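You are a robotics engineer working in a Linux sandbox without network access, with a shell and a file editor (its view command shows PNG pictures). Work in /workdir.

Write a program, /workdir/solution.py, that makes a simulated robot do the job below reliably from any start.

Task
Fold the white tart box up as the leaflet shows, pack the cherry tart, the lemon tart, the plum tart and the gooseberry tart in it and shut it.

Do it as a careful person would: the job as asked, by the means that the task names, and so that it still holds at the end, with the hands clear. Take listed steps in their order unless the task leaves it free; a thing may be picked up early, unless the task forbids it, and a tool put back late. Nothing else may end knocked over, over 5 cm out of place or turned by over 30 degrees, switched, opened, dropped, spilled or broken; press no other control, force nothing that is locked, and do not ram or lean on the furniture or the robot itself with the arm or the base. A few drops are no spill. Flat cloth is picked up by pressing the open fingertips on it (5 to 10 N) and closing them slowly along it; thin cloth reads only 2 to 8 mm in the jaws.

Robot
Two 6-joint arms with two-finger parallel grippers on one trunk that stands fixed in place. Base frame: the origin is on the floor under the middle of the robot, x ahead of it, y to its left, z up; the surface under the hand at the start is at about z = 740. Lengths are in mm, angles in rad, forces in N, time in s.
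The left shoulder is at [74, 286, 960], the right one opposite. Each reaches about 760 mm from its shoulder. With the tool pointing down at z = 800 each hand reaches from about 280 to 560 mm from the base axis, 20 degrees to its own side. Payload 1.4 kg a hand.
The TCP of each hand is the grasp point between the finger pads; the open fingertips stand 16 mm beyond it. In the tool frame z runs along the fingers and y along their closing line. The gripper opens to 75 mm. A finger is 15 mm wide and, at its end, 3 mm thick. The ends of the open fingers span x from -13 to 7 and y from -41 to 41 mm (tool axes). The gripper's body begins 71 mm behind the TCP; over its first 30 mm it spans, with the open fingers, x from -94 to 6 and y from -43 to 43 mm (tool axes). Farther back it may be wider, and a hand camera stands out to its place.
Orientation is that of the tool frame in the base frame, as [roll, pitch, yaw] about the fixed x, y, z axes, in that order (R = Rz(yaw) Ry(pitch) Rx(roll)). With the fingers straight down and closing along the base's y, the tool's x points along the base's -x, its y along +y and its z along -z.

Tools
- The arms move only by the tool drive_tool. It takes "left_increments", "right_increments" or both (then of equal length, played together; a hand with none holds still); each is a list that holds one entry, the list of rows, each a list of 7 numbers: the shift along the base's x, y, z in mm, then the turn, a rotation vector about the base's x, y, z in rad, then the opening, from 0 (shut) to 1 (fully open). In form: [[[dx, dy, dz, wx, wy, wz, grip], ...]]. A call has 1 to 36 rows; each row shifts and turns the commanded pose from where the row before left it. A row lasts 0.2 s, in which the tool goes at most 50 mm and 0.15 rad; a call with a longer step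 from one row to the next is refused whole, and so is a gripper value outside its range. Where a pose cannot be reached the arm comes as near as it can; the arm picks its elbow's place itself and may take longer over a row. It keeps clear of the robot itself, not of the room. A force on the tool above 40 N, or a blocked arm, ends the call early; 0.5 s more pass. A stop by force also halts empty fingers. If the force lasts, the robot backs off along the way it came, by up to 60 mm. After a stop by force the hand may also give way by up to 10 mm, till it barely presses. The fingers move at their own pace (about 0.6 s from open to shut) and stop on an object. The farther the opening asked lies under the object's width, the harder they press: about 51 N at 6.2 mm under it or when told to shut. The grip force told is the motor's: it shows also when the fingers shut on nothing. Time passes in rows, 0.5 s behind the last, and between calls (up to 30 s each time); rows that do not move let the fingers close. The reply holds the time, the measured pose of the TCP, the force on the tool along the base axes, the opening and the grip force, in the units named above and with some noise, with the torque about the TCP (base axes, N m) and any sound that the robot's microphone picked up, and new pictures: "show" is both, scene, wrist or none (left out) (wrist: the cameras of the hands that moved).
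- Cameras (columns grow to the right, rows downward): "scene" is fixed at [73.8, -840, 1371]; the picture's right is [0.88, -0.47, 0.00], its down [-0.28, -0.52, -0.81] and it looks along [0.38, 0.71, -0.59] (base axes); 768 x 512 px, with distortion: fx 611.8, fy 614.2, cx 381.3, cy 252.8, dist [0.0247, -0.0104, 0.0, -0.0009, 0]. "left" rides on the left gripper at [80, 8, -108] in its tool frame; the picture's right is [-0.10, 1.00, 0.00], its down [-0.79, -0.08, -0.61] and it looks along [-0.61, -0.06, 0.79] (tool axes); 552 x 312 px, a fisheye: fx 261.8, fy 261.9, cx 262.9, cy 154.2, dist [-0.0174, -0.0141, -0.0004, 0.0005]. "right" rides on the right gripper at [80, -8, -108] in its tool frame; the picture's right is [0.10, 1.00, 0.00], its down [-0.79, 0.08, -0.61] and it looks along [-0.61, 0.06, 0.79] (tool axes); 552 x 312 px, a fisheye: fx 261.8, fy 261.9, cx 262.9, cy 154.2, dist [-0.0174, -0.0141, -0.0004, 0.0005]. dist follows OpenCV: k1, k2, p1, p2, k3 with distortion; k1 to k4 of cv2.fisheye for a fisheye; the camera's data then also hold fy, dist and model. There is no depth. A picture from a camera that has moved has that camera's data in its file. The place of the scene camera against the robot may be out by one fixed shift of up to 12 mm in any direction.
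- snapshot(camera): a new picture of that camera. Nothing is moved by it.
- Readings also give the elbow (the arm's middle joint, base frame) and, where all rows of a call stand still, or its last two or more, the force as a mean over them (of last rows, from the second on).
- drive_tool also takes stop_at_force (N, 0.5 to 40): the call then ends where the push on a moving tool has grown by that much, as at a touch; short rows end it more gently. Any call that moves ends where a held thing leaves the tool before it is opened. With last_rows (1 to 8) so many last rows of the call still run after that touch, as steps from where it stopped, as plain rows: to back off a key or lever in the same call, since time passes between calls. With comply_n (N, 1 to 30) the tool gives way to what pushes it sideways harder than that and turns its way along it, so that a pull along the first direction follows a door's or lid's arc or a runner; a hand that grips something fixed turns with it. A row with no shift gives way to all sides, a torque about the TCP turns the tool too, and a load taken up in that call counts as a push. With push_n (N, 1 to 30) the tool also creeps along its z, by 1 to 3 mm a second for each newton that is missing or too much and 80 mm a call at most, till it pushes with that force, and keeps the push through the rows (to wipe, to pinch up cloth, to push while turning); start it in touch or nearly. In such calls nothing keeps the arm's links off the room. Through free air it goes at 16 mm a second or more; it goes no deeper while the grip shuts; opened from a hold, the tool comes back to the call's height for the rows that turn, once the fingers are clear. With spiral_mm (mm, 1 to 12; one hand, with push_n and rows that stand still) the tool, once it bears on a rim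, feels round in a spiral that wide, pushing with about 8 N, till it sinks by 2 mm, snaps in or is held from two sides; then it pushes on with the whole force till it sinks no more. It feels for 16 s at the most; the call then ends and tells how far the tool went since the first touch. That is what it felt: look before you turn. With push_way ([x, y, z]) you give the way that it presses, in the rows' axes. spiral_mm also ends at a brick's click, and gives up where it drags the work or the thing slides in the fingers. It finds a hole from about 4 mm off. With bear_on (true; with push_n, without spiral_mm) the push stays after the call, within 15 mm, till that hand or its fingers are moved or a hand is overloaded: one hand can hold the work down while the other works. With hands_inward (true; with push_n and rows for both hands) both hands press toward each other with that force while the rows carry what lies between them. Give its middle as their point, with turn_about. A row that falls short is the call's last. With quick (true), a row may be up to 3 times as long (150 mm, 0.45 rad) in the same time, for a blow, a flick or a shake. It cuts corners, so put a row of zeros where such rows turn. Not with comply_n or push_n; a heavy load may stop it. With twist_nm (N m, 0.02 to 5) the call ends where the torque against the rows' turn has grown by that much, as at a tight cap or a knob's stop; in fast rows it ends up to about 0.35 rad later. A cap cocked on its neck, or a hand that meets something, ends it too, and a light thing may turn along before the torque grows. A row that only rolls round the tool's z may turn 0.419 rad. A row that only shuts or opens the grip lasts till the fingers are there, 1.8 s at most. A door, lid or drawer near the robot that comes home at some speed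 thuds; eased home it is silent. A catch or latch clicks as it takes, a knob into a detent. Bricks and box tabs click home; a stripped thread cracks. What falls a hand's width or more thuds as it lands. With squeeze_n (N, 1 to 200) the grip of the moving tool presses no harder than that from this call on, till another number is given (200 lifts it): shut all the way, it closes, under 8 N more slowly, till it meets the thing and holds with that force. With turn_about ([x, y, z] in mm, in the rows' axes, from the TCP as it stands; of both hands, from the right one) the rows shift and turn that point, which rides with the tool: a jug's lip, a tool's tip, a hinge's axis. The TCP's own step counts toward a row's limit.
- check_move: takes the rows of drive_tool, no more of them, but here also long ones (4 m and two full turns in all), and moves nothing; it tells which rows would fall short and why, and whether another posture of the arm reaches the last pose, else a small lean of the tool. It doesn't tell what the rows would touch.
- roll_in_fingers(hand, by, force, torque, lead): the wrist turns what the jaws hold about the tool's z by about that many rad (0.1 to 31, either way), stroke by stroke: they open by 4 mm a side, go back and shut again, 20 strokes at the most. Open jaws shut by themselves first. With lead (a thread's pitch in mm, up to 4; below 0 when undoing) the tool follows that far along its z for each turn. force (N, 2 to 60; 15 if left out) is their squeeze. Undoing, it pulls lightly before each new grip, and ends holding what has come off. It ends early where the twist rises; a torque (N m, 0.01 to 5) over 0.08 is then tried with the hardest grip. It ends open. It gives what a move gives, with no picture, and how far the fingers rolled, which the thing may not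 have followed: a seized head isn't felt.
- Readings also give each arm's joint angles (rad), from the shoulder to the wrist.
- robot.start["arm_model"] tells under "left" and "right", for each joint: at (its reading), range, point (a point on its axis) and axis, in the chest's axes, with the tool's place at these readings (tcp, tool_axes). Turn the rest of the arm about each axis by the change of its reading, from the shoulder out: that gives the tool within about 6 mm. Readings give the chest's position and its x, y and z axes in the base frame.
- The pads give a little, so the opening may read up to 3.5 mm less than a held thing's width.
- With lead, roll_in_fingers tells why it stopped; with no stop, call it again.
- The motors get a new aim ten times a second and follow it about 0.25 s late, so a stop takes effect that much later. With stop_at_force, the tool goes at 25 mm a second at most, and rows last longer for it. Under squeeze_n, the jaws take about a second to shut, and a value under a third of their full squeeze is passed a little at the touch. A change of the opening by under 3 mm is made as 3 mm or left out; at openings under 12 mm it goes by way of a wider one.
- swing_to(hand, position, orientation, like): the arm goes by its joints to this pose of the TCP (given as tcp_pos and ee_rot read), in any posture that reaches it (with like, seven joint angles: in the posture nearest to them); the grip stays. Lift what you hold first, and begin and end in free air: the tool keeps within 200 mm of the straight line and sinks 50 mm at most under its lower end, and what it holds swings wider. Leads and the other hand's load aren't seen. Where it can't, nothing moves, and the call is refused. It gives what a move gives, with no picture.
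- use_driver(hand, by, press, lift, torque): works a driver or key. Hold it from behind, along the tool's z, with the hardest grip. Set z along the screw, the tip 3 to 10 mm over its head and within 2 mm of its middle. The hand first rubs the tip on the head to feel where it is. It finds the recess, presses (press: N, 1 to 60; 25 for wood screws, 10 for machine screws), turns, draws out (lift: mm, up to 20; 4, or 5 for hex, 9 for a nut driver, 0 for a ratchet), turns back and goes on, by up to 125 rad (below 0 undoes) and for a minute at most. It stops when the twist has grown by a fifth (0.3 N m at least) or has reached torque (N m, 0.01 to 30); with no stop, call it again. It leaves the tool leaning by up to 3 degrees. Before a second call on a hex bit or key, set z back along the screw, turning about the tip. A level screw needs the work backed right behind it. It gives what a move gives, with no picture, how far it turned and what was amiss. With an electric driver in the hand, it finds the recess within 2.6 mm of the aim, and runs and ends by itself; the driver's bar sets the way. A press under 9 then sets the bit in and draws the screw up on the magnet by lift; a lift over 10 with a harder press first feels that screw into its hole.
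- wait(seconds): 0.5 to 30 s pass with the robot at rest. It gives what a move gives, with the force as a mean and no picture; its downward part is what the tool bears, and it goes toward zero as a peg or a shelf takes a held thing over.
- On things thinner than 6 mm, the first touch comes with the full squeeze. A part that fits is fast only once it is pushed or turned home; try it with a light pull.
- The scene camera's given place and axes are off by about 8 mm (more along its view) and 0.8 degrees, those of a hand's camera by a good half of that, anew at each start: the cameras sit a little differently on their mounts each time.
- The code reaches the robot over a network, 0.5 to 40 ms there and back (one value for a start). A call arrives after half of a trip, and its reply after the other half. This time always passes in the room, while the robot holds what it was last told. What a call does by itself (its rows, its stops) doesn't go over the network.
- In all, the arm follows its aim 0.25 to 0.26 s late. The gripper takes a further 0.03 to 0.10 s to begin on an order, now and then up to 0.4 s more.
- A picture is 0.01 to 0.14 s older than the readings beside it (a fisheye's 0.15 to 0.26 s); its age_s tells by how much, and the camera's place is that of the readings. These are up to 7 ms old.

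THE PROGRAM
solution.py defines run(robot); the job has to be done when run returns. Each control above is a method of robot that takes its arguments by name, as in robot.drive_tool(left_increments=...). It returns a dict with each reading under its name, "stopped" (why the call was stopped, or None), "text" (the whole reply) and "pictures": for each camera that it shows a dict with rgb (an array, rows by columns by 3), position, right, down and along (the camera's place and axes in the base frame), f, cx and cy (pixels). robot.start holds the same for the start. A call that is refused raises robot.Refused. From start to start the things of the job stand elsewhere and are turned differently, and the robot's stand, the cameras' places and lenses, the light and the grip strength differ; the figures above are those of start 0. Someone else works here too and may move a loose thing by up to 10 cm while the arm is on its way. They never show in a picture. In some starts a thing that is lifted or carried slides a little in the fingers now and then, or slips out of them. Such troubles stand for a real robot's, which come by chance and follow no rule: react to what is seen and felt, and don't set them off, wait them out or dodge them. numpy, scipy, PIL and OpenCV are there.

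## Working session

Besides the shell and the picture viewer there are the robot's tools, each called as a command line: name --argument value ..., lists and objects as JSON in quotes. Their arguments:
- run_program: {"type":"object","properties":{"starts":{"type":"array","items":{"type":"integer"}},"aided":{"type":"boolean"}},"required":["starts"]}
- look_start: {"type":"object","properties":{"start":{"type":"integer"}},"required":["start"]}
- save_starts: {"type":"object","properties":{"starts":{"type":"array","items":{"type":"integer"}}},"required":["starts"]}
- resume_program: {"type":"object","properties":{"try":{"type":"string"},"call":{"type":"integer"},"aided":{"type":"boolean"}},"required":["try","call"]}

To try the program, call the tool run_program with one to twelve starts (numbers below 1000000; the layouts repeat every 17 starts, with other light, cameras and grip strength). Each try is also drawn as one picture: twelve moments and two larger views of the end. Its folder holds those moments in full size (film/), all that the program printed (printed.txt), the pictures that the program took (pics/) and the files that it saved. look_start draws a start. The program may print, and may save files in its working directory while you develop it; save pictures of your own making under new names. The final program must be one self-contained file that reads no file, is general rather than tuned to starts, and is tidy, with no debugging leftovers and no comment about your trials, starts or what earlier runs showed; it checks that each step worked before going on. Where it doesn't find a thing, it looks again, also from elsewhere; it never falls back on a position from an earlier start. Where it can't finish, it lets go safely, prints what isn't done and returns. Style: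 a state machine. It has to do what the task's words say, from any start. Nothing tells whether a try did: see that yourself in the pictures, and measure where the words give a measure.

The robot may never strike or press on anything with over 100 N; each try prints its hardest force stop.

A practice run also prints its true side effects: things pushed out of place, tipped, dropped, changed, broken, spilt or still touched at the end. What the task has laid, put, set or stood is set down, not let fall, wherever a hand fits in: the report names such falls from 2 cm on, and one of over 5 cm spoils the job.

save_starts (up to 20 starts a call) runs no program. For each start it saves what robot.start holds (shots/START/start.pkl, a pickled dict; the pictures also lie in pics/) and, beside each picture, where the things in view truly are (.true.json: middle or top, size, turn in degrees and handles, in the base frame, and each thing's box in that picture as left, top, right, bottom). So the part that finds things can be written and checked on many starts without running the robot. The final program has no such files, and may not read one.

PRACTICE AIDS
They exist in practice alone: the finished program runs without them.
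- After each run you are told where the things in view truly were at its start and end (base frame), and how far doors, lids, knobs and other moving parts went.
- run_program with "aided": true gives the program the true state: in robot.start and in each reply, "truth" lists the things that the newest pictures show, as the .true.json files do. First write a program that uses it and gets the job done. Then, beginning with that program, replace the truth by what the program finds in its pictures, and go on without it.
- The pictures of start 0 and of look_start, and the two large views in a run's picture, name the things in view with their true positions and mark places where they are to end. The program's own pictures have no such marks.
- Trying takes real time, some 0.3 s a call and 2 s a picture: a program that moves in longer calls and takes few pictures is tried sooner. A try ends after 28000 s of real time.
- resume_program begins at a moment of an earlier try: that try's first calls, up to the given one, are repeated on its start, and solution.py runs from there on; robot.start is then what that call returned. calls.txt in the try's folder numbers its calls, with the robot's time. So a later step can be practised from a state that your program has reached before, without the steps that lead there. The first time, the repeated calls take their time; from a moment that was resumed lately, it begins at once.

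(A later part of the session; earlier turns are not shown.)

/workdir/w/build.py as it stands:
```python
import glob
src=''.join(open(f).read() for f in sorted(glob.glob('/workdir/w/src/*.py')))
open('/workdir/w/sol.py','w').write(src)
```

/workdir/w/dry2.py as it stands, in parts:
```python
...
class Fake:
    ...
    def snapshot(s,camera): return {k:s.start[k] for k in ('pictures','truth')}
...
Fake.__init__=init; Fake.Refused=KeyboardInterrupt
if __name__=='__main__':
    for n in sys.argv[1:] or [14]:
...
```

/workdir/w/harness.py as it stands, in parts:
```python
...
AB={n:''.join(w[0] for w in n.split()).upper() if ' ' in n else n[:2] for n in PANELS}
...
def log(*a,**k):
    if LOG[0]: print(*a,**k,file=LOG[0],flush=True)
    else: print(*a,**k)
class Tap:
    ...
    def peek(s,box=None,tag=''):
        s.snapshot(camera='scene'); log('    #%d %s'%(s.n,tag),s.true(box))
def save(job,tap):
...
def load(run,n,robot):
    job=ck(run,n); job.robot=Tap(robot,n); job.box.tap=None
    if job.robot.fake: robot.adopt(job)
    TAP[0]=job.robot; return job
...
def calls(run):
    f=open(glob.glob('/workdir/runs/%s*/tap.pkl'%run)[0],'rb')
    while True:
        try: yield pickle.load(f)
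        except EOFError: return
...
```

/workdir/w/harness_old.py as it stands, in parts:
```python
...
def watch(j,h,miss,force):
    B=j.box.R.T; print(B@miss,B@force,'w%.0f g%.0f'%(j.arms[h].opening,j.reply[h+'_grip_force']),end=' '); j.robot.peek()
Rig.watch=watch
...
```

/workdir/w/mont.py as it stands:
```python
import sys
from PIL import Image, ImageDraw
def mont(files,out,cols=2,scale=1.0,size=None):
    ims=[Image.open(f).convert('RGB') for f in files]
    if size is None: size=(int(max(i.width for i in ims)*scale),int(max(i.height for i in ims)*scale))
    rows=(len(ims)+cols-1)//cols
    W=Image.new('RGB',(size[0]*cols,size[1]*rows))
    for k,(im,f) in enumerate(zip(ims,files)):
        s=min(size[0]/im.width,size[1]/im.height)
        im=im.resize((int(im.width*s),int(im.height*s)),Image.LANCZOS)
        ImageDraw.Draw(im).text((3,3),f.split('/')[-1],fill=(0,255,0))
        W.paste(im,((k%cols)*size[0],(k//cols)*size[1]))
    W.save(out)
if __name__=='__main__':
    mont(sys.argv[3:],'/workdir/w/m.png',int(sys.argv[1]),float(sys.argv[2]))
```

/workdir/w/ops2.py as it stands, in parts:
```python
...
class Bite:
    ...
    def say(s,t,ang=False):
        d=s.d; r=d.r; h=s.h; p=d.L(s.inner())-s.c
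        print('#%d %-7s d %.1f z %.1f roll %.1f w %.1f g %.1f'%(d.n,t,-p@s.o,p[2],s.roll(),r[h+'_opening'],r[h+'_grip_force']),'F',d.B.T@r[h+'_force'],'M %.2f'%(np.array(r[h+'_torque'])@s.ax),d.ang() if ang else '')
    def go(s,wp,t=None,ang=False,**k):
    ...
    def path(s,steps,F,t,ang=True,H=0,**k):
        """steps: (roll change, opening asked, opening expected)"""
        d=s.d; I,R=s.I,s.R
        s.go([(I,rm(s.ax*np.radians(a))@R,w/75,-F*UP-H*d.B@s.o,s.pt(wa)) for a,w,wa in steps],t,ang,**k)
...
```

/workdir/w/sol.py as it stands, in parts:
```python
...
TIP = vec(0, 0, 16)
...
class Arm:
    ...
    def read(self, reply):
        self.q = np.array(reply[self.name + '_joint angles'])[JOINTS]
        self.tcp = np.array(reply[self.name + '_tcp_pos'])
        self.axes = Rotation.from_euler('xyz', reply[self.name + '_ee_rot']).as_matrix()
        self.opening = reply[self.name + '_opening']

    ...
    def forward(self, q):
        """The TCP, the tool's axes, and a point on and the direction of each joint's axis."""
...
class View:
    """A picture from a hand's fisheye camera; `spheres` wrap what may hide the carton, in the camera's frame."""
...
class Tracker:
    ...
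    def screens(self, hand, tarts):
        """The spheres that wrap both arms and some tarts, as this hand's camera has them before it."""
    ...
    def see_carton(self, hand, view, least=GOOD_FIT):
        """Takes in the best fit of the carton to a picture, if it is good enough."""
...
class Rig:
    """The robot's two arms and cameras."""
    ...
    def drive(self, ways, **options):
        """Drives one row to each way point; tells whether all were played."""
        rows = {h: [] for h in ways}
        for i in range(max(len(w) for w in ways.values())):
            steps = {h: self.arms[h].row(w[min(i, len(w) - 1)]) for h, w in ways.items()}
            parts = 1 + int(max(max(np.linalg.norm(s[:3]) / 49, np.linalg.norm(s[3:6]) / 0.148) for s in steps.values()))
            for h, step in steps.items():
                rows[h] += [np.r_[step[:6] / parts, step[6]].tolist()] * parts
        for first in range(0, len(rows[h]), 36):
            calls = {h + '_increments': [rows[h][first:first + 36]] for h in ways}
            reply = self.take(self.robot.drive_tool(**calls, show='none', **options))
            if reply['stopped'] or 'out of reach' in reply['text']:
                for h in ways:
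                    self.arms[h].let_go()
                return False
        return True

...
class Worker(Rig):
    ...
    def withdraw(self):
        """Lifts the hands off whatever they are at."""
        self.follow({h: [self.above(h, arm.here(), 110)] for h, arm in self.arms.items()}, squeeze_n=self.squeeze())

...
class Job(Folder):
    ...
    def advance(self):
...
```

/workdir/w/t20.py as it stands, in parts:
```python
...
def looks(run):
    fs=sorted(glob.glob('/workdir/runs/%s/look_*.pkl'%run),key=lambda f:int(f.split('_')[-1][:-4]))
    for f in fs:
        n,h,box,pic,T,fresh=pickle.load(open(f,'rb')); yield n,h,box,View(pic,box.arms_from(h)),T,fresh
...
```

```bash
cd /workdir/runs; for s in 0 5 12 16; do echo == $s; awk '/raise the front wall/{f=1} f' 080_start$s/log.txt | grep -v "^    room [0-9]* (near\|(far side" | sed 's/; the commanded.*//' | head -24 | cut -c1-150; done
```

```text
== 0
#279 t729 raise the front wall
    room 24 (right,-30,35,20,28,15) (inner,left,14,5,0,62)
    #286 r q0.78 (401 -22 y5) d(-4 +14 +2.4)
    #292 l q0.63 (401 -22 y5) d(-4 +14 +2.4)
    #302 l q0.51 (402 -21 y5) d(-4 +12 +2.2) fr=29/33 ri=1/7 in=63/62
#302 t784 lock the front wall
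    room 23 (right,-30,35,20,28,17) (left,-50,-5)
    #307 r q0.77 (402 -21 y5) d(-2 +12 +2.2) ri=1/8
    #313 l FAIL0.43 (402 -21 y5) d(-2 +12 +2.2) ri=1/8
    #313 l FAIL0.40 (402 -21 y5) d(-13 +21 +6.2) ri=1/8
    UPSET in look < lock_front < advance
#314 t803 find the carton again
    #319 l q0.73 (393 -30 y6) d(-2 +14 +1.5) ri=1/8
    #319 r q0.89 (393 -30 y6) d(-3 +10 +1.5)
#319 t810 bring the carton within reach
    #326 l q0.70 (393 -30 y6) d(-2 +10 +1.5)
    #338 l q0.60 (384 -7 y-2) d(-2 +12 +1.8)
#338 t834 lock the front wall
    room 23 (right,-30,35,20,28,17) (left,-50,-5)
    #345 r q0.78 (384 -7 y-2) d(-3 +12 +1.7)
    #351 l q0.60 (384 -7 y-2) d(-3 +11 +1.7) fr=29/29 ri=1/4
    #377 >> stopped in row 2 (left hand): the held thing left the tool
    #384 l q0.58/0.72/0.76/0.71/0.76/0.71/0.76 (384 -6 y-2) d(-5 +11 +1.5) fr=52/49 ri=19/40! in=80/60!
#384 t891 lock the front wall
== 5
#375 t889 raise the front wall
    room 26 (right,-30,35,20,28,15) (inner,left,0,-10,0,62)
    #382 r q0.83 (381 -5 y-2) d(-0 +14 +2.1)
    #388 l q0.54 (381 -4 y-2) d(-1 +12 +2.0)
    #396 l q0.67 (383 -2 y-2) d(-1 +14 +2.1) fr=28/29
#396 t943 lock the front wall
    room 23 (right,-30,35,20,28,17) (left,-50,-5)
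    #401 r q0.77 (383 -2 y-2) d(-0 +13 +1.9) NFE=90/89
    #407 l q0.55 (384 -2 y-2) d(-1 +12 +1.8)
    #449 l q0.52/0.65/0.65/0.66/0.65/0.65/0.65 (385 0 y-2) d(-0 +11 +2.2) fr=53/52 ri=25/26 in=74/71 NFE=85/89 FFE=87/90
#449 t1007 lock the front wall
    room 23 (right,-30,35,20,28,17) (left,-50,-5)
    #454 r q0.77 (385 0 y-2) d(+0 +11 +2.3)
    #460 l q0.60 (385 0 y-2) d(+1 +12 +2.2)
    #504 l q0.45/0.65/0.65/0.67/0.67/0.66/0.67 (385 1 y-1) d(+1 +12 +1.5) ri=25/46! in=74/55!
#504 t1074 lock the front wall
    room 23 (right,-30,35,20,28,17) (left,-50,-5)
    #509 r q0.76 (385 1 y-1) d(-0 +12 +1.7) ri=25/46! in=74/54! FS=80/81
    #515 l FAIL0.46 (386 1 y-1) d(-1 +12 +1.7) ri=25/46! in=74/54!
    #515 l FAIL0.45 (386 1 y-1) d(-11 +12 +1.7) ri=25/46! in=74/54!
    UPSET in look < lock_front < advance
#516 t1094 find the carton again
    #521 l q0.79 (374 -8 y-1) d(+0 +11 +2.4) ri=24/42! in=74/57!
    #521 r q0.86 (374 -8 y-1) d(-0 +8 +2.4) ri=24/42! in=74/58!
== 12
#340 t793 raise the front wall
    room 23 (right,-30,35,20,28,15) (inner,left,-14,-10,0,62)
    #347 r q0.82 (383 -16 y9) d(-6 +4 +0.4) in=85/80
    #353 l q0.56 (383 -16 y9) d(-7 +3 +0.4)
    #360 l q0.67 (384 -15 y9) d(-9 +2 +0.5) fr=28/31 in=66/63
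#360 t844 bring the carton within reach
    #367 l q0.68 (384 -15 y9) d(-8 +2 +0.8)
    #377 l FAIL0.42 (387 0 y-1) d(-7 +5 +1.0)
    #377 l FAIL0.42 (387 0 y-1) d(-7 -5 +1.0)
    UPSET in look < move_carton < advance
#378 t871 find the carton again
    #383 l q0.75 (387 0 y-1) d(-5 +6 +0.6) ri=1/4
    #383 r q0.90 (387 0 y-1) d(-7 +3 +0.3)
#383 t876 lock the front wall
    room 23 (right,-30,35,20,28,17) (left,-50,-5)
    #390 r q0.88 (387 0 y-1) d(-7 +3 +0.3)
    #396 l q0.68 (386 0 y-1) d(-7 +2 +0.3)
    #432 l q0.59/0.77/0.81/0.76/0.80/0.78/0.80 (387 1 y-1) d(-8 +1 +0.7) fr=52/49 ri=19/38! in=84/64! NS=82/77 NFE=88/90 FFE=88/91
#432 t944 lock the front wall
    room 23 (right,-30,35,20,28,17) (left,-50,-5)
    #437 r q0.78 (387 1 y-1) d(-7 +0 +0.8) ri=19/38! in=84/64!
    #443 l q0.55 (387 1 y-1) d(-6 +1 +0.6) ri=19/38! in=84/64!
    #486 l q0.54/0.75/0.76/0.75/0.74/0.75/0.74 (387 2 y0) d(-7 +1 -0.1) ri=22/39! in=84/67!
#486 t1013 lock the front wall
== 16
#331 t782 raise the front wall
    room 23 (right,-30,35,20,28,15) (inner,left,14,5,0,62)
    #338 r q0.72 (406 1 y8) d(-3 -8 -1.5)
    #344 l q0.59 (406 1 y8) d(-3 -8 -1.5)
    #352 l q0.70 (406 2 y8) d(-2 -8 -1.8) fr=28/28 in=61/56
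#352 t834 lock the front wall
    room 22 (right,-30,0,20,15,17) (left,-50,-5)
    #359 r q0.77 (406 2 y8) d(-2 -9 -1.8)
    #365 l q0.69 (406 2 y8) d(-3 -9 -1.6) in=61/56
    #393 >> stopped in row 2 (left hand): the held thing left the tool
    #398 l q0.64/0.81/0.80/0.81/0.81/0.83/0.82 (405 10 y7) d(-2 -12 -0.9) fr=52/50 ri=24/23 in=77/77
#398 t885 lock the front wall
    room 23 (right,-30,35,20,28,17) (left,-50,-5)
    #405 r q0.68 (405 10 y7) d(-2 -11 -1.0)
    #411 l q0.61 (404 9 y7) d(-1 -9 -1.1)
    #457 l q0.59/0.79/0.84/0.79/0.84/0.79/0.84 (401 9 y9) d(-2 -10 -2.0) ri=24/40! in=74/59! NW=?/3
#457 t957 lock the front wall
    room 23 (right,-30,0,20,15,17) (left,-50,-5)
    #464 r q0.85 (401 9 y9) d(-2 -9 -2.0) ri=24/39! in=74/61!
    #470 l q0.56 (401 9 y9) d(-2 -9 -2.1) ri=24/40! in=74/59!
    #510 l FAIL0.33/0.18/0.17/0.38/0.40/0.37/0.38 (420 -44 y12) d(-21 +44 -5.1) fr=25/51! ri=24/40! in=77/59! NFE=84/91 FFE=82/90!
    #510 l q0.51/0.73/0.74/0.71/0.75/0.71/0.58 (420 -44 y12) d(-5 -8 -1.0) fr=25/24 ri=24/41! in=77/60! NFE=84/89 FFE=82/89
    UPSET in look < lock_front < advance
    #511 >>  right hand out of reach, approached as far as the arm can: row 2 (row 2: the arm would meet the other arm; short by 6.0 mm and 0.0 rad)
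```

```bash
cd /workdir/w; cat > tr.py <<'E'
"""tr.py run n0 n1 hand : trace of calls with the fingertip in the true box frame"""
from harness import *
def trace(run,n0,n1,hand):
    cks=sorted(int(f.split('_')[-1][:-4]) for f in glob.glob('/workdir/runs/%s/look_*.pkl'%run)); 
    box=None
    for n,name,k,r in calls(run):
        if n in cks and n<=n1 and (n>=n0 or n==max(c for c in cks if c<=n0)):
            _,h,box,pic,T,fr=pickle.load(open('/workdir/runs/%s/look_%d.pkl'%(run,n),'rb'))
            try: box.see_carton(h,View(pic,box.screens(h,[])))
            except Exception as e: print(e)
        if n0<=n<=n1 and name!='snapshot' and (hand+'_increments' in k or name=='wait'):
            a=box.arms[hand]; a.read(r); 
            tcp,R=a.forward(a.q+a.offset)[:2]; tip=(tcp+R@TIP-box.origin)@box.R; Rb=box.R.T@R
            print(n,'%2d'%len(k.get(hand+'_increments',[[]])[0]),'tip',tip.round(0),'z',(Rb[:,2]*100).round(),'w%.0f g%.0f'%(a.opening,r[hand+'_grip_force']),'F',(np.array(r[hand+'_force'])@box.R).round(0),k.get('squeeze_n',''),r.get('heard') or '',(r.get('stopped') or '')[17:60])
if __name__=='__main__':
    trace(sys.argv[1].replace('s','_start'),int(sys.argv[2]),int(sys.argv[3]),sys.argv[4])
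E
python tr.py 079s9 369 402 left; echo; python tr.py 080s5 408 447 left | awk 'NR%2==0 || NR>24'
```

```text
369  2 tip [-59. 170. 108.] z [ -9. -67. -74.] w44 g0 F [ 1.  0. -0.]   
370  2 tip [-59. 168.  56.] z [ -9. -67. -74.] w44 g0 F [0. 1. 2.]   
371  1 tip [-62. 168.  53.] z [ -9. -67. -74.] w44 g0 F [-0. -0.  1.]   
372  1 tip [-58. 170.  55.] z [ -9. -67. -74.] w44 g0 F [-1.  0. -1.]   
373  1 tip [-58. 169.  55.] z [ -8. -67. -74.] w44 g0 F [1. 1. 0.]   
374  3 tip [-60. 153.  57.] z [ -8. -67. -74.] w44 g0 F [ 1. -0. -0.] 28  
375  2 tip [-60. 139.  52.] z [ -8. -66. -74.] w44 g0 F [1. 0. 1.] 28  
376  2 tip [-60. 128.  45.] z [ -8. -67. -74.] w45 g0 F [1. 1. 1.] 28  
377  2 tip [-59. 111.  47.] z [ -8. -67. -74.] w44 g0 F [-1.  1.  0.] 28  
378  2 tip [-59. 101.  55.] z [ -8. -68. -73.] w45 g0 F [ 1.  0. -2.] 28  
379  1 tip [-59. 102.  55.] z [ -8. -67. -73.] w45 g1 F [ 1.  1. -1.] 28  
380  1 tip [-58. 102.  55.] z [ -8. -67. -73.] w45 g2 F [-1.  1. -0.] 28  
381  2 tip [-59.  97.  57.] z [ -8. -63. -77.] w45 g1 F [ 1.  1. -0.] 28  
382  2 tip [-60.  87.  59.] z [ -8. -55. -83.] w45 g1 F [-0.  2. -2.] 28  
383  2 tip [-59.  78.  59.] z [ -8. -46. -88.] w45 g1 F [-0.  3.  1.] 28  
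384  3 tip [-60.  71.  51.] z [ -9. -32. -94.] w42 g2 F [-0. -1.  5.] 28  
385  2 tip [-59.  68.  47.] z [ -9. -23. -97.] w42 g4 F [-0. -1. 10.] 28  
386  1 tip [-58.  69.  47.] z [ -8. -23. -97.] w42 g4 F [-0. -2. 10.] 28  
387  1 tip [-59.  69.  47.] z [ -8. -23. -97.] w42 g3 F [ 0. -4. 11.] 28  
388  2 tip [-60.  83.  30.] z [ -9. -14. -99.] w36 g1 F [ 3. -3.  3.] 28  
389  1 tip [-62.  88.  18.] z [ -9. -11. -99.] w36 g3 F [ 1. -6.  5.] 28  
390  2 tip [-62.  89.  18.] z [ -9. -11. -99.] w36 g3 F [ 1. -5.  1.] 28  
391  2 tip [-61.  89.  19.] z [  -8.   -6. -100.] w30 g3 F [ 0. -5. -1.] 28  
392  2 tip [-62.  89.  21.] z [ -9.  -5. -99.] w30 g3 F [-0. -4. -2.] 28  
393  2 tip [-63.  89.  23.] z [ -9.  -5. -99.] w30 g3 F [ 2. -5. -1.] 28  
394  4 tip [-66.  85.  35.] z [-12.  -3. -99.] w21 g2 F [ 1. -4. -1.] 28  
395  2 tip [-66.  86.  35.] z [-12.  -2. -99.] w20 g1 F [ 1. -2.  1.] 28  
396  2 tip [-65.  86.  35.] z [-11.  -2. -99.] w20 g1 F [-0. -3.  2.] 28  
397 11 tip [-65.  84.  32.] z [-11.   0. -99.] w9 g24 F [-1.  1.  6.] 28  
398 16 tip [-68.  87.  34.] z [-49.   2. -87.] w9 g29 F [-7.  2. 26.]   
399  4 tip [-68.  87.  34.] z [-49.   2. -87.] w9 g13 F [-5. -0. 25.] 9  
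400  5 tip [-69.  88.  33.] z [-50.   3. -87.] w9 g13 F [-3.  1. 27.] 9  
401  4 tip [-69.  87.  32.] z [-50.   2. -87.] w9 g5 F [-4. -1. 28.] 5 click, click 
402 20 tip [-57.  84. 111.] z [  -8.   -0. -100.] w75 g0 F [ 1. -2.  0.] 200  

409  2 tip [-60. 184.  45.] z [ -8. -67. -74.] w45 g0 F [-1.  0.  1.]   
411  3 tip [-59. 170.  54.] z [ -9. -66. -74.] w45 g0 F [ 1.  1. -1.] 28  
413  3 tip [-60. 130.  43.] z [ -9. -67. -74.] w45 g0 F [-0.  4.  3.] 28  
415  1 tip [-60. 109.  48.] z [ -9. -68. -72.] w45 g0 F [1. 2. 2.] 28  
417  2 tip [-61. 104.  51.] z [-10. -67. -74.] w45 g0 F [-0.  2.  0.] 28  
419  1 tip [-59.  92.  60.] z [ -9. -65. -75.] w45 g0 F [-0.  2.  1.] 28  
421  2 tip [-59.  87.  59.] z [ -9. -56. -82.] w45 g0 F [0. 2. 1.] 28  
423  1 tip [-59.  83.  58.] z [ -9. -45. -89.] w45 g0 F [1. 5. 5.] 28  
425  3 tip [-61.  72.  57.] z [ -9. -33. -94.] w42 g0 F [-0.  5. 12.] 28  
427  1 tip [-60.  72.  54.] z [-10. -32. -94.] w42 g1 F [ 1.  4. 13.] 28  
429  1 tip [-61.  73.  53.] z [-10. -24. -97.] w42 g0 F [-0.  4. 18.] 28  
431  2 tip [-61.  70.  52.] z [-10. -22. -97.] w35 g1 F [ 0.  3. 21.] 28  
432  1 tip [-61.  70.  51.] z [-11. -22. -97.] w35 g1 F [ 0.  3. 22.] 28  
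433  1 tip [-62.  71.  51.] z [-11. -22. -97.] w35 g1 F [-0.  2. 21.] 28  
434  1 tip [-61.  70.  51.] z [-11. -17. -98.] w32 g21 F [-1.  4. 25.] 28  
435  1 tip [-61.  70.  51.] z [-11. -16. -98.] w31 g22 F [-1.  2. 27.] 28  
436  1 tip [-61.  71.  50.] z [-10. -15. -98.] w31 g18 F [-1.  2. 26.] 28  
437  2 tip [-61.  71.  50.] z [-12. -11. -99.] w30 g25 F [-1.  4. 26.] 28  
438  1 tip [-61.  71.  49.] z [-11. -10. -99.] w29 g22 F [-0.  3. 27.] 28  
439  1 tip [-61.  73.  49.] z [-11.  -9. -99.] w27 g24 F [-1.  3. 27.] 28  
440 12 tip [-60.  79.  45.] z [-10.  -3. -99.] w16 g24 F [ 0.  1. 16.] 28  
441 16 tip [-64.  81.  44.] z [-53.  -7. -85.] w13 g26 F [10.  0. 24.]   
442  4 tip [-68.  82.  39.] z [-54.  -8. -84.] w14 g12 F [ 9. -1. 21.] 9  
443  5 tip [-68.  81.  37.] z [-54.  -7. -84.] w14 g9 F [ 6. -1. 27.] 9  
444  4 tip [-68.  81.  37.] z [-54.  -7. -84.] w14 g8 F [ 6. -1. 27.] 5  
445  4 tip [-68.  82.  36.] z [-54.  -6. -84.] w12 g28 F [ 9. -2. 27.] 30  
446  4 tip [-67.  83.  35.] z [-53.  -6. -85.] w12 g7 F [ 3. -1. 26.] 4  
447 20 tip [-58.  87. 110.] z [  -9.    1. -100.] w75 g0 F [ 1. -0. -0.] 200  
```

```bash
cd /workdir; cat >> w/harness.py <<'E'
def start_no(): return int(os.getcwd().split('start')[-1])
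def angles(t,cams=('left',),tag=''):
    for c in cams: t.snapshot(camera=c)
    log('    #%d %s'%(t.n,tag),' '.join('%s=%.0f'%(AB[n],t.T[n]['now']) for n in ('front','rim','inner','near side','far side','near front ear','far front ear') if n in t.fresh))
E
cat > solution.py <<'E'
import sys; sys.path.insert(0,'/workdir/w')
from harness import *
CK={5:396,12:383,0:338,16:352}
def run(robot):
    s=start_no(); j=load('080_start%d'%s,CK[s],robot); t=j.robot
    old=Rig.follow; on=[0]
    def follow(j,paths,*a,**k):
        r=old(j,paths,*a,**k)
        if on[0] and 'left' in paths:
            F=np.array(t.r['left_force'])@j.box.R; w=t.r['left_opening']; angles(t,tag='F%s w%.0f'%(F.round(),w))
        return r
    oldp=Rig.push_along
    def push(j,*a,**k): on[0]=1; return oldp(j,*a,**k)
    Rig.follow=follow; Rig.push_along=push
    j.advance()
E
```

```text
(no output)
```

resume_program --try "080_start5" --call 396 --aided true

```text
start 5: the program ran to its end; ended at 1007 s after 84 calls; force stops 1, the hardest at 40 N; side effects: none; picture: runs/081_start5/film.png
truly, at the start (base frame, mm): white tart box middle [480.0, -38.0, 741.0], turned -174.0 degrees; cherry tart middle [453.0, 383.0, 750.0], turned -130.0 degrees; white tart box inside top [480.0, -40.0, 743.0], turned -174.0 degrees; lemon tart middle [583.0, 246.0, 750.0], turned 121.0 degrees; plum tart middle [340.0, -350.0, 750.0], turned 123.0 degrees; gooseberry tart middle [588.0, -476.0, 750.0], turned -50.0 degrees; white tart box right front ear middle [362.0, 64.0, 741.0], turned to -0.0 degrees (shut 90.0, open 0.0); white tart box inner wall middle [463.0, 131.0, 741.0], turned to -0.0 degrees (shut 90.0, open 0.0); white tart box wall top middle [466.0, 102.0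, 741.0], turned to -0.0 degrees (shut 90.0, open 0.0); white tart box front wall middle [469.0, 74.0, 741.0], turned to -0.0 degrees (shut 90.0, open 0.0); white tart box right back ear middle [384.0, -160.0, 741.0], turned to 0.0 degrees (shut 90.0, open 0.0); white tart box right side middle [373.0, -48.0, 741.0], turned to -0.0 degrees (shut 90.0, open 0.0); white tart box right lid wing middle [405.0, -269.0, 741.0], turned to 0.0 degrees (shut 90.0, open 0.0); white tart box back wall middle [491.0, -150.0, 741.0], turned to -0.0 degrees (shut 90.0, open 0.0); white tart box left front ear middle [575.0, 84.0, 741.0], turned to -0.0 degrees (shut 90.0, open 0.0); white tart box lid middle [501.0, -256.0, 741.0], turned to 0.0 degrees (shut 90.0, open 0.0)
truly, at the end (base frame, mm): white tart box middle [384.0, 1.0, 742.0], turned 178.0 degrees; cherry tart middle [453.0, 383.0, 750.0], turned -130.0 degrees; white tart box inside top [384.0, 0.0, 743.0], turned 178.0 degrees; lemon tart middle [583.0, 246.0, 750.0], turned 121.0 degrees; plum tart middle [377.0, -446.0, 750.0], turned 111.0 degrees; gooseberry tart middle [588.0, -476.0, 750.0], turned -50.0 degrees; white tart box inner wall middle [388.0, 105.0, 806.0], turned to 74.2 degrees (shut 90.0, open 0.0); white tart box right front ear middle [327.0, 88.0, 774.0], turned to 86.9 degrees (shut 90.0, open 0.0); white tart box left back ear middle [439.0, -84.0, 772.0], turned to 89.5 degrees (shut 90.0, open 0.0); white tart box right back ear middle [321.0, -80.0, 774.0], turned to 89.2 degrees (shut 90.0, open 0.0); white tart box wall top middle [388.0, 120.0, 785.0], turned to 6.5 degrees (shut 90.0, open 0.0); white tart box left side middle [470.0, -1.0, 767.0], turned to 80.1 degrees (shut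 90.0, open 0.0); white tart box back wall middle [381.0, -111.0, 741.0], turned to -0.0 degrees (shut 90.0, open 0.0); white tart box right side middle [296.0, 4.0, 766.0], turned to 74.7 degrees (shut 90.0, open 0.0); white tart box front wall middle [388.0, 103.0, 762.0], turned to 53.1 degrees (shut 90.0, open 0.0); white tart box left front ear middle [444.0, 84.0, 772.0], turned to 88.2 degrees (shut 90.0, open 0.0)
truly, parts that move: white tart box right front ear turns from 90 (shut) to 0 (open) degrees: -0 at the start, -0 to 152.3 on the way, 86.9 at the end; white tart box inner wall turns from 90 (shut) to 0 (open) degrees: -0 at the start, -0 to 122.6 on the way, 74.2 at the end; white tart box wall top turns from 90 (shut) to 0 (open) degrees: -0 at the start, -0.1 to 18.2 on the way, 6.5 at the end; white tart box front wall turns from 90 (shut) to 0 (open) degrees: -0 at the start, -0.9 to 93 on the way, 53.1 at the end; white tart box right back ear turns from 90 (shut) to 0 (open) degrees: 0 at the start, 0 to 150.9 on the way, 89.2 at the end; white tart box right side turns from 90 (shut) to 0 (open) degrees: -0 at the start, -0 to 131.6 on the way, 74.7 at the end; white tart box right lid wing turns from 90 (shut) to 0 (open) degrees: 0 at the start, 0 to 0 on the way, 0 at the end; white tart box back wall turns from 90 (shut) to 0 (open) degrees: -0 at the start, -0.8 to 0.6 on the way, -0 at the end
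```

resume_program --try "080_start12" --call 383 --aided true

```text
start 12: the program ran to its end; ended at 946 s after 80 calls; force stops 0; side effects: none; picture: runs/082_start12/film.png
truly, at the start (base frame, mm): white tart box middle [521.0, 157.0, 741.0], turned -160.0 degrees; cherry tart middle [339.0, 308.0, 750.0], turned -178.0 degrees; white tart box inside top [521.0, 156.0, 743.0], turned -160.0 degrees; lemon tart middle [546.0, 456.0, 750.0], turned 28.0 degrees; plum tart middle [461.0, -209.0, 750.0], turned -110.0 degrees; gooseberry tart middle [603.0, -246.0, 750.0], turned -129.0 degrees; white tart box right front ear middle [381.0, 225.0, 741.0], turned to -0.0 degrees (shut 90.0, open 0.0); white tart box right side middle [420.0, 120.0, 741.0], turned to -0.0 degrees (shut 90.0, open 0.0); white tart box front wall middle [482.0, 263.0, 741.0], turned to -0.0 degrees (shut 90.0, open 0.0); white tart box wall top middle [472.0, 290.0, 741.0], turned to -0.0 degrees (shut 90.0, open 0.0); white tart box inner wall middle [462.0, 316.0, 741.0], turned to -0.0 degrees (shut 90.0, open 0.0); white tart box right back ear middle [459.0, 15.0, 741.0], turned to 0.0 degrees (shut 90.0, open 0.0); white tart box left front ear middle [582.0, 300.0, 741.0], turned to -0.0 degrees (shut 90.0, open 0.0); white tart box back wall middle [560.0, 52.0, 741.0], turned to -0.0 degrees (shut 90.0, open 0.0); white tart box left side middle [621.0, 195.0, 741.0], turned to -0.0 degrees (shut 90.0, open 0.0); white tart box right lid wing middle [507.0, -85.0, 741.0], turned to 0.0 degrees (shut 90.0, open 0.0)
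truly, at the end (base frame, mm): white tart box middle [387.0, 3.0, 742.0], turned 179.0 degrees; cherry tart middle [339.0, 308.0, 750.0], turned -178.0 degrees; white tart box inside top [387.0, 2.0, 743.0], turned 179.0 degrees; lemon tart middle [546.0, 456.0, 750.0], turned 28.0 degrees; plum tart middle [510.0, -381.0, 750.0], turned -135.0 degrees; gooseberry tart middle [624.0, -310.0, 750.0], turned -137.0 degrees; white tart box inner wall middle [388.0, 101.0, 799.0], turned to 83.6 degrees (shut 90.0, open 0.0); white tart box right front ear middle [332.0, 89.0, 771.0], turned to 87.7 degrees (shut 90.0, open 0.0); white tart box right back ear middle [329.0, -79.0, 771.0], turned to 90.6 degrees (shut 90.0, open 0.0); white tart box left back ear middle [443.0, -81.0, 771.0], turned to 90.1 degrees (shut 90.0, open 0.0); white tart box wall top middle [389.0, 123.0, 785.0], turned to 18.5 degrees (shut 90.0, open 0.0); white tart box right side middle [302.0, 5.0, 767.0], turned to 82.1 degrees (shut 90.0, open 0.0); white tart box left side middle [472.0, 2.0, 767.0], turned to 81.3 degrees (shut 90.0, open 0.0); white tart box back wall middle [385.0, -109.0, 741.0], turned to -0.0 degrees (shut 90.0, open 0.0); white tart box front wall middle [388.0, 106.0, 762.0], turned to 51.7 degrees (shut 90.0, open 0.0); white tart box left front ear middle [444.0, 87.0, 771.0], turned to 87.6 degrees (shut 90.0, open 0.0)
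truly, parts that move: white tart box right front ear turns from 90 (shut) to 0 (open) degrees: -0 at the start, -6.6 to 152.3 on the way, 87.7 at the end; white tart box right side turns from 90 (shut) to 0 (open) degrees: -0 at the start, -0 to 137.8 on the way, 82.1 at the end; white tart box front wall turns from 90 (shut) to 0 (open) degrees: -0 at the start, -0.3 to 91.6 on the way, 51.7 at the end; white tart box wall top turns from 90 (shut) to 0 (open) degrees: -0 at the start, -1.2 to 22.2 on the way, 18.5 at the end; white tart box inner wall turns from 90 (shut) to 0 (open) degrees: -0 at the start, -0 to 142.6 on the way, 83.6 at the end; white tart box right back ear turns from 90 (shut) to 0 (open) degrees: 0 at the start, -6.6 to 152.2 on the way, 90.6 at the end; white tart box left front ear turns from 90 (shut) to 0 (open) degrees: -0 at the start, -3.1 to 151.7 on the way, 87.6 at the end; white tart box back wall turns from 90 (shut) to 0 (open) degrees: -0 at the start, -2 to 0.5 on the way, -0 at the end
```

```bash
cd /workdir/runs; ls -d 08[1-9]*; ls -l --time-style=full-iso 08[12]*/log.txt | cut -c30-; cat 081*/log.txt | cut -c1-120
```

```text
081_start5
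082_start12
 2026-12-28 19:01:25.185897561 +0000 081_start5/log.txt
 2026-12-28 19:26:02.565951558 +0000 082_start12/log.txt
#396 t943 lock the front wall
    room 23 (right,-30,35,20,28,17) (left,-50,-5)
    #401 r q0.77 (383 -2 y-2) d(-0 +13 +1.9) fr=28/29 ri=4/3 in=42/42 NS=74/75 NFE=90/89 NBE=89/89 FS=80/80 FFE=91/90 FB
    #407 l q0.54 (384 -2 y-2) d(-1 +12 +1.9)
    #414 F[ 0.  0. -0.] w45 fr=29 ri=4 in=42 NS=74 FS=80 NFE=90 FFE=91
    #416 F[ 1.  1. -0.] w45 fr=43 ri=5 in=46 NS=74 FS=80 NFE=90 FFE=91
    #418 F[1. 2. 3.] w45 fr=62 ri=5 in=47 NS=74 FS=80 NFE=90 FFE=91
    #420 F[0. 2. 1.] w45 fr=80 ri=6 in=47 NS=74 FS=80 NFE=90 FFE=91
    #422 F[-1.  3.  2.] w45 fr=81 ri=6 in=47 NS=74 FS=80 NFE=90 FFE=91
    #424 F[1. 3. 3.] w45 fr=82 ri=6 in=47 NS=74 FS=80 NFE=90 FFE=91
    #426 F[-0.  2.  0.] w45 fr=88 ri=6 in=47 NS=74 FS=80 NFE=90 FFE=91
    #428 F[-1.  2. -0.] w45 fr=91 ri=6 in=46 NS=74 FS=80 NFE=93 FFE=92
    #430 F[0. 2. 0.] w45 fr=92 ri=8 in=53 NS=74 FS=80 NFE=97 FFE=101
    #432 F[1. 4. 4.] w45 fr=93 ri=10 in=58 NS=75 FS=80 NFE=99 FFE=104
    #434 F[ 0.  5. 13.] w42 fr=93 ri=11 in=65 NS=76 FS=80 NFE=100 FFE=106
    #436 F[ 0.  6. 14.] w42 fr=93 ri=12 in=68 NS=76 FS=80 NFE=101 FFE=106
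    #438 F[ 1.  7. 15.] w42 fr=93 ri=13 in=71 NS=77 FS=80 NFE=102 FFE=106
    #440 F[ 1.  5. 20.] w42 fr=93 ri=14 in=73 NS=78 FS=80 NFE=103 FFE=106
    #442 F[ 1.  7. 20.] w42 fr=93 ri=15 in=74 NS=78 FS=79 NFE=103 FFE=106
    #444 F[ 2.  6. 20.] w42 fr=93 ri=16 in=74 NS=79 FS=79 NFE=103 FFE=106
    #446 F[ 1.  6. 24.] w35 fr=93 ri=16 in=75 NS=79 FS=79 NFE=103 FFE=105
    #448 F[ 1.  5. 22.] w35 fr=93 ri=17 in=75 NS=80 FS=80 NFE=104 FFE=105
    #450 F[ 1.  5. 23.] w35 fr=93 ri=18 in=75 NS=80 FS=80 NFE=104 FFE=105
    #452 F[ 0.  5. 27.] w28 fr=93 ri=18 in=76 NS=80 FS=80 NFE=104 FFE=105
    #454 F[ 2.  5. 25.] w28 fr=92 ri=18 in=77 NS=80 FS=81 NFE=104 FFE=105
    #456 F[ 1.  5. 26.] w28 fr=92 ri=18 in=78 NS=81 FS=81 NFE=104 FFE=105
    #458 F[-0.  6. 27.] w25 fr=92 ri=11 in=88 NS=81 FS=82 NFE=102 FFE=103
    #460 F[ 1.  6. 31.] w25 fr=92 ri=8 in=93 NS=81 FS=82 NFE=100 FFE=102
    #462 F[ 0.  5. 30.] w24 fr=92 ri=7 in=94 NS=82 FS=82 NFE=100 FFE=102
    #464 F[ 0.  2. 18.] w18 fr=91 ri=6 in=105 NS=84 FS=85 NFE=97 FFE=98
    #466 F[12.  1. 28.] w10 fr=90 ri=12 in=120 NS=84 FS=84 NFE=90 FFE=90
    #468 F[13. -0. 28.] w10 fr=90 ri=13 in=120 NS=85 FS=85 NFE=91 FFE=91
    #470 F[14.  1. 30.] w10 fr=90 ri=13 in=121 NS=85 FS=85 NFE=91 FFE=91
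    #472 F[14.  0. 30.] w10 fr=90 ri=13 in=121 NS=85 FS=85 NFE=91 FFE=91
    #474 F[13. -0. 31.] w9 fr=90 ri=13 in=123 NS=85 FS=85 NFE=90 FFE=90
    #476 F[14. -0. 30.] w10 fr=90 ri=14 in=122 NS=85 FS=85 NFE=90 FFE=90
    #478 F[ 1. -0. -0.] w75 fr=53 ri=6 in=74 NS=75 FS=80 NFE=87 FFE=88
    #480 l q0.64/0.65/0.68/0.64/0.68/0.65/0.66 (384 -1 y-2) d(+0 +11 +2.1) fr=53/45! ri=6/53! in=74/36! NFE=87/89
```

```bash
cd /workdir/runs; cat 082*/log.txt | cut -c1-100 | tail -n +5; ls 081_start5/pics | head -50 | tr '\n' ' '; cd /workdir/w; P=/workdir/runs/081_start5/pics; python mont.py 3 0.8 $(ls $P/*left.png | sed -n '2p;6p;10p;14p;22p;30p')
```

```text
    #401 F[ 1.  1. -1.] w45 fr=29 ri=1 in=67 NS=77 FS=81 NFE=91 FFE=91
    #403 F[0. 1. 1.] w44 fr=34 ri=2 in=78 NS=77 FS=81 NFE=91 FFE=91
    #405 F[1. 1. 1.] w45 fr=35 ri=4 in=96 NS=77 FS=81 NFE=91 FFE=91
    #407 F[-0.  0. -0.] w44 fr=47 ri=5 in=102 NS=77 FS=81 NFE=91 FFE=91
    #409 F[-0.  0.  0.] w45 fr=50 ri=5 in=98 NS=77 FS=81 NFE=91 FFE=91
    #411 F[-0.  2. -2.] w45 fr=62 ri=4 in=88 NS=77 FS=81 NFE=91 FFE=91
    #413 F[-0.  1. -2.] w45 fr=62 ri=4 in=89 NS=77 FS=81 NFE=91 FFE=91
    #415 F[-1.  2. -0.] w45 fr=61 ri=4 in=90 NS=77 FS=81 NFE=91 FFE=91
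    #417 F[-2.  2.  0.] w45 fr=65 ri=4 in=93 NS=77 FS=81 NFE=91 FFE=91
    #419 F[-2.  4.  1.] w45 fr=74 ri=4 in=92 NS=77 FS=81 NFE=91 FFE=91
    #421 F[-2.  1.  7.] w42 fr=83 ri=4 in=95 NS=80 FS=81 NFE=104 FFE=91
    #423 F[-2. -1. 13.] w43 fr=91 ri=4 in=96 NS=84 FS=81 NFE=117 FFE=97
    #425 F[-2. -1. 13.] w43 fr=92 ri=4 in=96 NS=85 FS=81 NFE=117 FFE=99
    #427 F[-1. -4. 12.] w43 fr=92 ri=4 in=97 NS=85 FS=81 NFE=117 FFE=99
    #429 F[-1. -2. 21.] w41 fr=91 ri=1 in=101 NS=86 FS=82 NFE=116 FFE=98
    #431 F[-1. -2. 20.] w40 fr=91 ri=0 in=104 NS=87 FS=82 NFE=116 FFE=97
    #433 F[ 1. -2. 17.] w36 fr=88 ri=6 in=111 NS=92 FS=83 NFE=107 FFE=89
    #435 F[-1. -3. 20.] w33 fr=89 ri=-1 in=119 NS=92 FS=83 NFE=106 FFE=90
    #437 F[-1. -2. 22.] w33 fr=89 ri=-1 in=120 NS=92 FS=83 NFE=106 FFE=90
    #439 F[ 0. -2. 22.] w33 fr=89 ri=-1 in=120 NS=92 FS=83 NFE=105 FFE=90
    #441 F[-1. -0. 21.] w32 fr=90 ri=-1 in=121 NS=92 FS=83 NFE=105 FFE=90
    #443 F[ 1. -3. 26.] w32 fr=90 ri=-1 in=122 NS=92 FS=83 NFE=105 FFE=90
    #445 F[ 1. -2. 25.] w32 fr=90 ri=-1 in=122 NS=92 FS=83 NFE=104 FFE=90
    #447 F[-1.  0. 11.] w29 fr=90 ri=2 in=123 NS=92 FS=84 NFE=102 FFE=90
    #449 F[11.  0. 24.] w22 fr=90 ri=8 in=126 NS=92 FS=85 NFE=97 FFE=90
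    #451 F[ 9. -1. 22.] w21 fr=91 ri=12 in=125 NS=92 FS=85 NFE=96 FFE=90
    #453 F[ 7. -1. 27.] w21 fr=90 ri=13 in=127 NS=92 FS=86 NFE=95 FFE=90
    #455 F[ 3.  0. 28.] w20 fr=90 ri=13 in=128 NS=86 FS=86 NFE=90 FFE=90
    #457 F[10. -1. 25.] w17 fr=90 ri=20 in=128 NS=86 FS=86 NFE=90 FFE=90
    #459 F[ 6. -0. 26.] w17 fr=90 ri=22 in=127 NS=86 FS=86 NFE=90 FFE=90
    #461 F[-0. -0. -0.] w75 fr=52 ri=18 in=84 NS=82 FS=81 NFE=88 FFE=88
    #463 l q0.57/0.81/0.81/0.80/0.81/0.80/0.81 (387 1 y-1) d(-9 +1 +0.7) fr=52/49 ri=18/39! in=84/63
449_left.json 449_left.png 454_right.json 454_right.png 460_left.json 460_left.png 468_left.json 468_left.png 470_left.json 470_left.png 472_left.json 472_left.png 474_left.json 474_left.png 476_left.json 476_left.png 478_left.json 478_left.png 480_left.json 480_left.png 482_left.json 482_left.png 484_left.json 484_left.png 486_left.json 486_left.png 488_left.json 488_left.png 490_left.json 490_left.png 492_left.json 492_left.png 494_left.json 494_left.png 496_left.json 496_left.png 498_left.json 498_left.png 500_left.json 500_left.png 502_left.json 502_left.png 504_left.json 504_left.png 506_left.json 506_left.png 508_left.json 508_left.png 510_left.json 510_left.png 
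```

View /workdir/w/m.png

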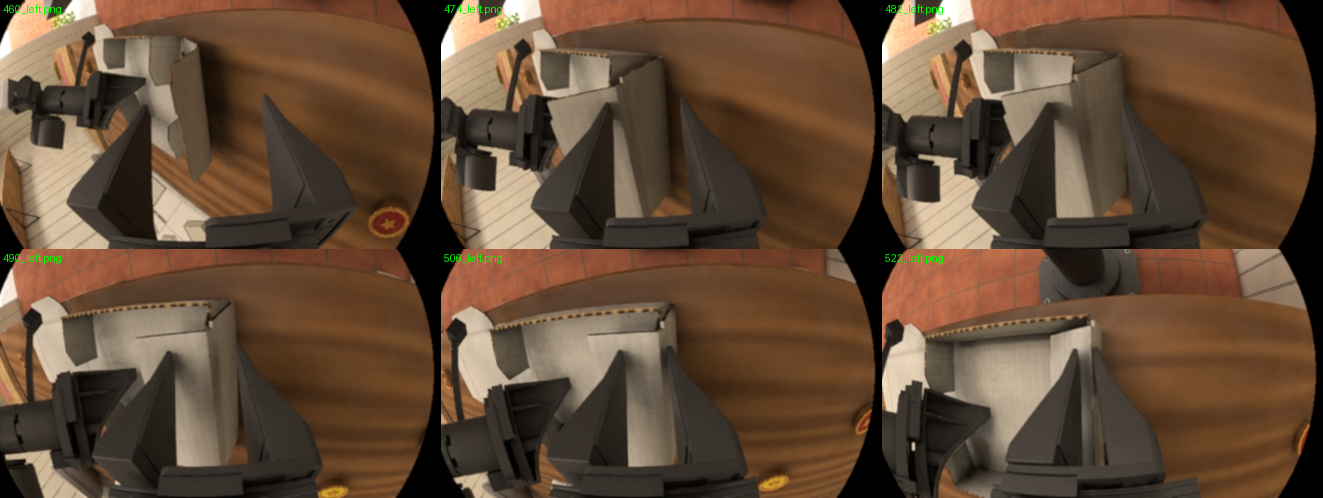

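```bash
cd /workdir; ls; ls w; wc w/src/*.py; cat solution.py
```

```text
pics
runs
shots
solution.py
start0
w
__pycache__
base.py
blank.png
build.py
coll.pkl
d1.txt
d2.txt
dev.py
dr.py
dry.py
dry2.py
ed.py
f0.txt
f1.txt
f2.py
feas.py
feas2.py
fitc.py
fitc2.out
fitc2.py
fitc3.py
fm.py
fr.py
geo.py
harness.py
harness_old.py
kin.py
leaf.png
lg.py
m.png
m1.png
m2.png
mont.py
ops.py
ops2.py
ov.py
pnp.pkl
q1.pkl
q1.py
q2.py
sol.py
src
src_old1
t1.py
t10.py
t11.py
t12.py
t13.py
t14.py
t15.py
t16.py
t17.py
t18.py
t2.py
t20.py
t21.py
t22.py
t23.py
t3.py
t4.py
t5.py
t6.py
t7.py
t8.py
t9.py
top.py
tr.py
vis.py
  221  1336  9136 w/src/a_arm.py
  493  3388 25830 w/src/b_see.py
   95   613  4946 w/src/b_table.py
  103   547  4759 w/src/c_move.py
  412  2962 20794 w/src/d_plan.py
  202  1202 10135 w/src/e_job.py
  438  2193 21046 w/src/f_steps.py
 1964 12241 96646 total
import sys; sys.path.insert(0,'/workdir/w')
from harness import *
CK={5:396,12:383,0:338,16:352}
def run(robot):
    s=start_no(); j=load('080_start%d'%s,CK[s],robot); t=j.robot
    old=Rig.follow; on=[0]
    def follow(j,paths,*a,**k):
        r=old(j,paths,*a,**k)
        if on[0] and 'left' in paths:
            F=np.array(t.r['left_force'])@j.box.R; w=t.r['left_opening']; angles(t,tag='F%s w%.0f'%(F.round(),w))
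        return r
    oldp=Rig.push_along
    def push(j,*a,**k): on[0]=1; return oldp(j,*a,**k)
    Rig.follow=follow; Rig.push_along=push
    j.advance()
```

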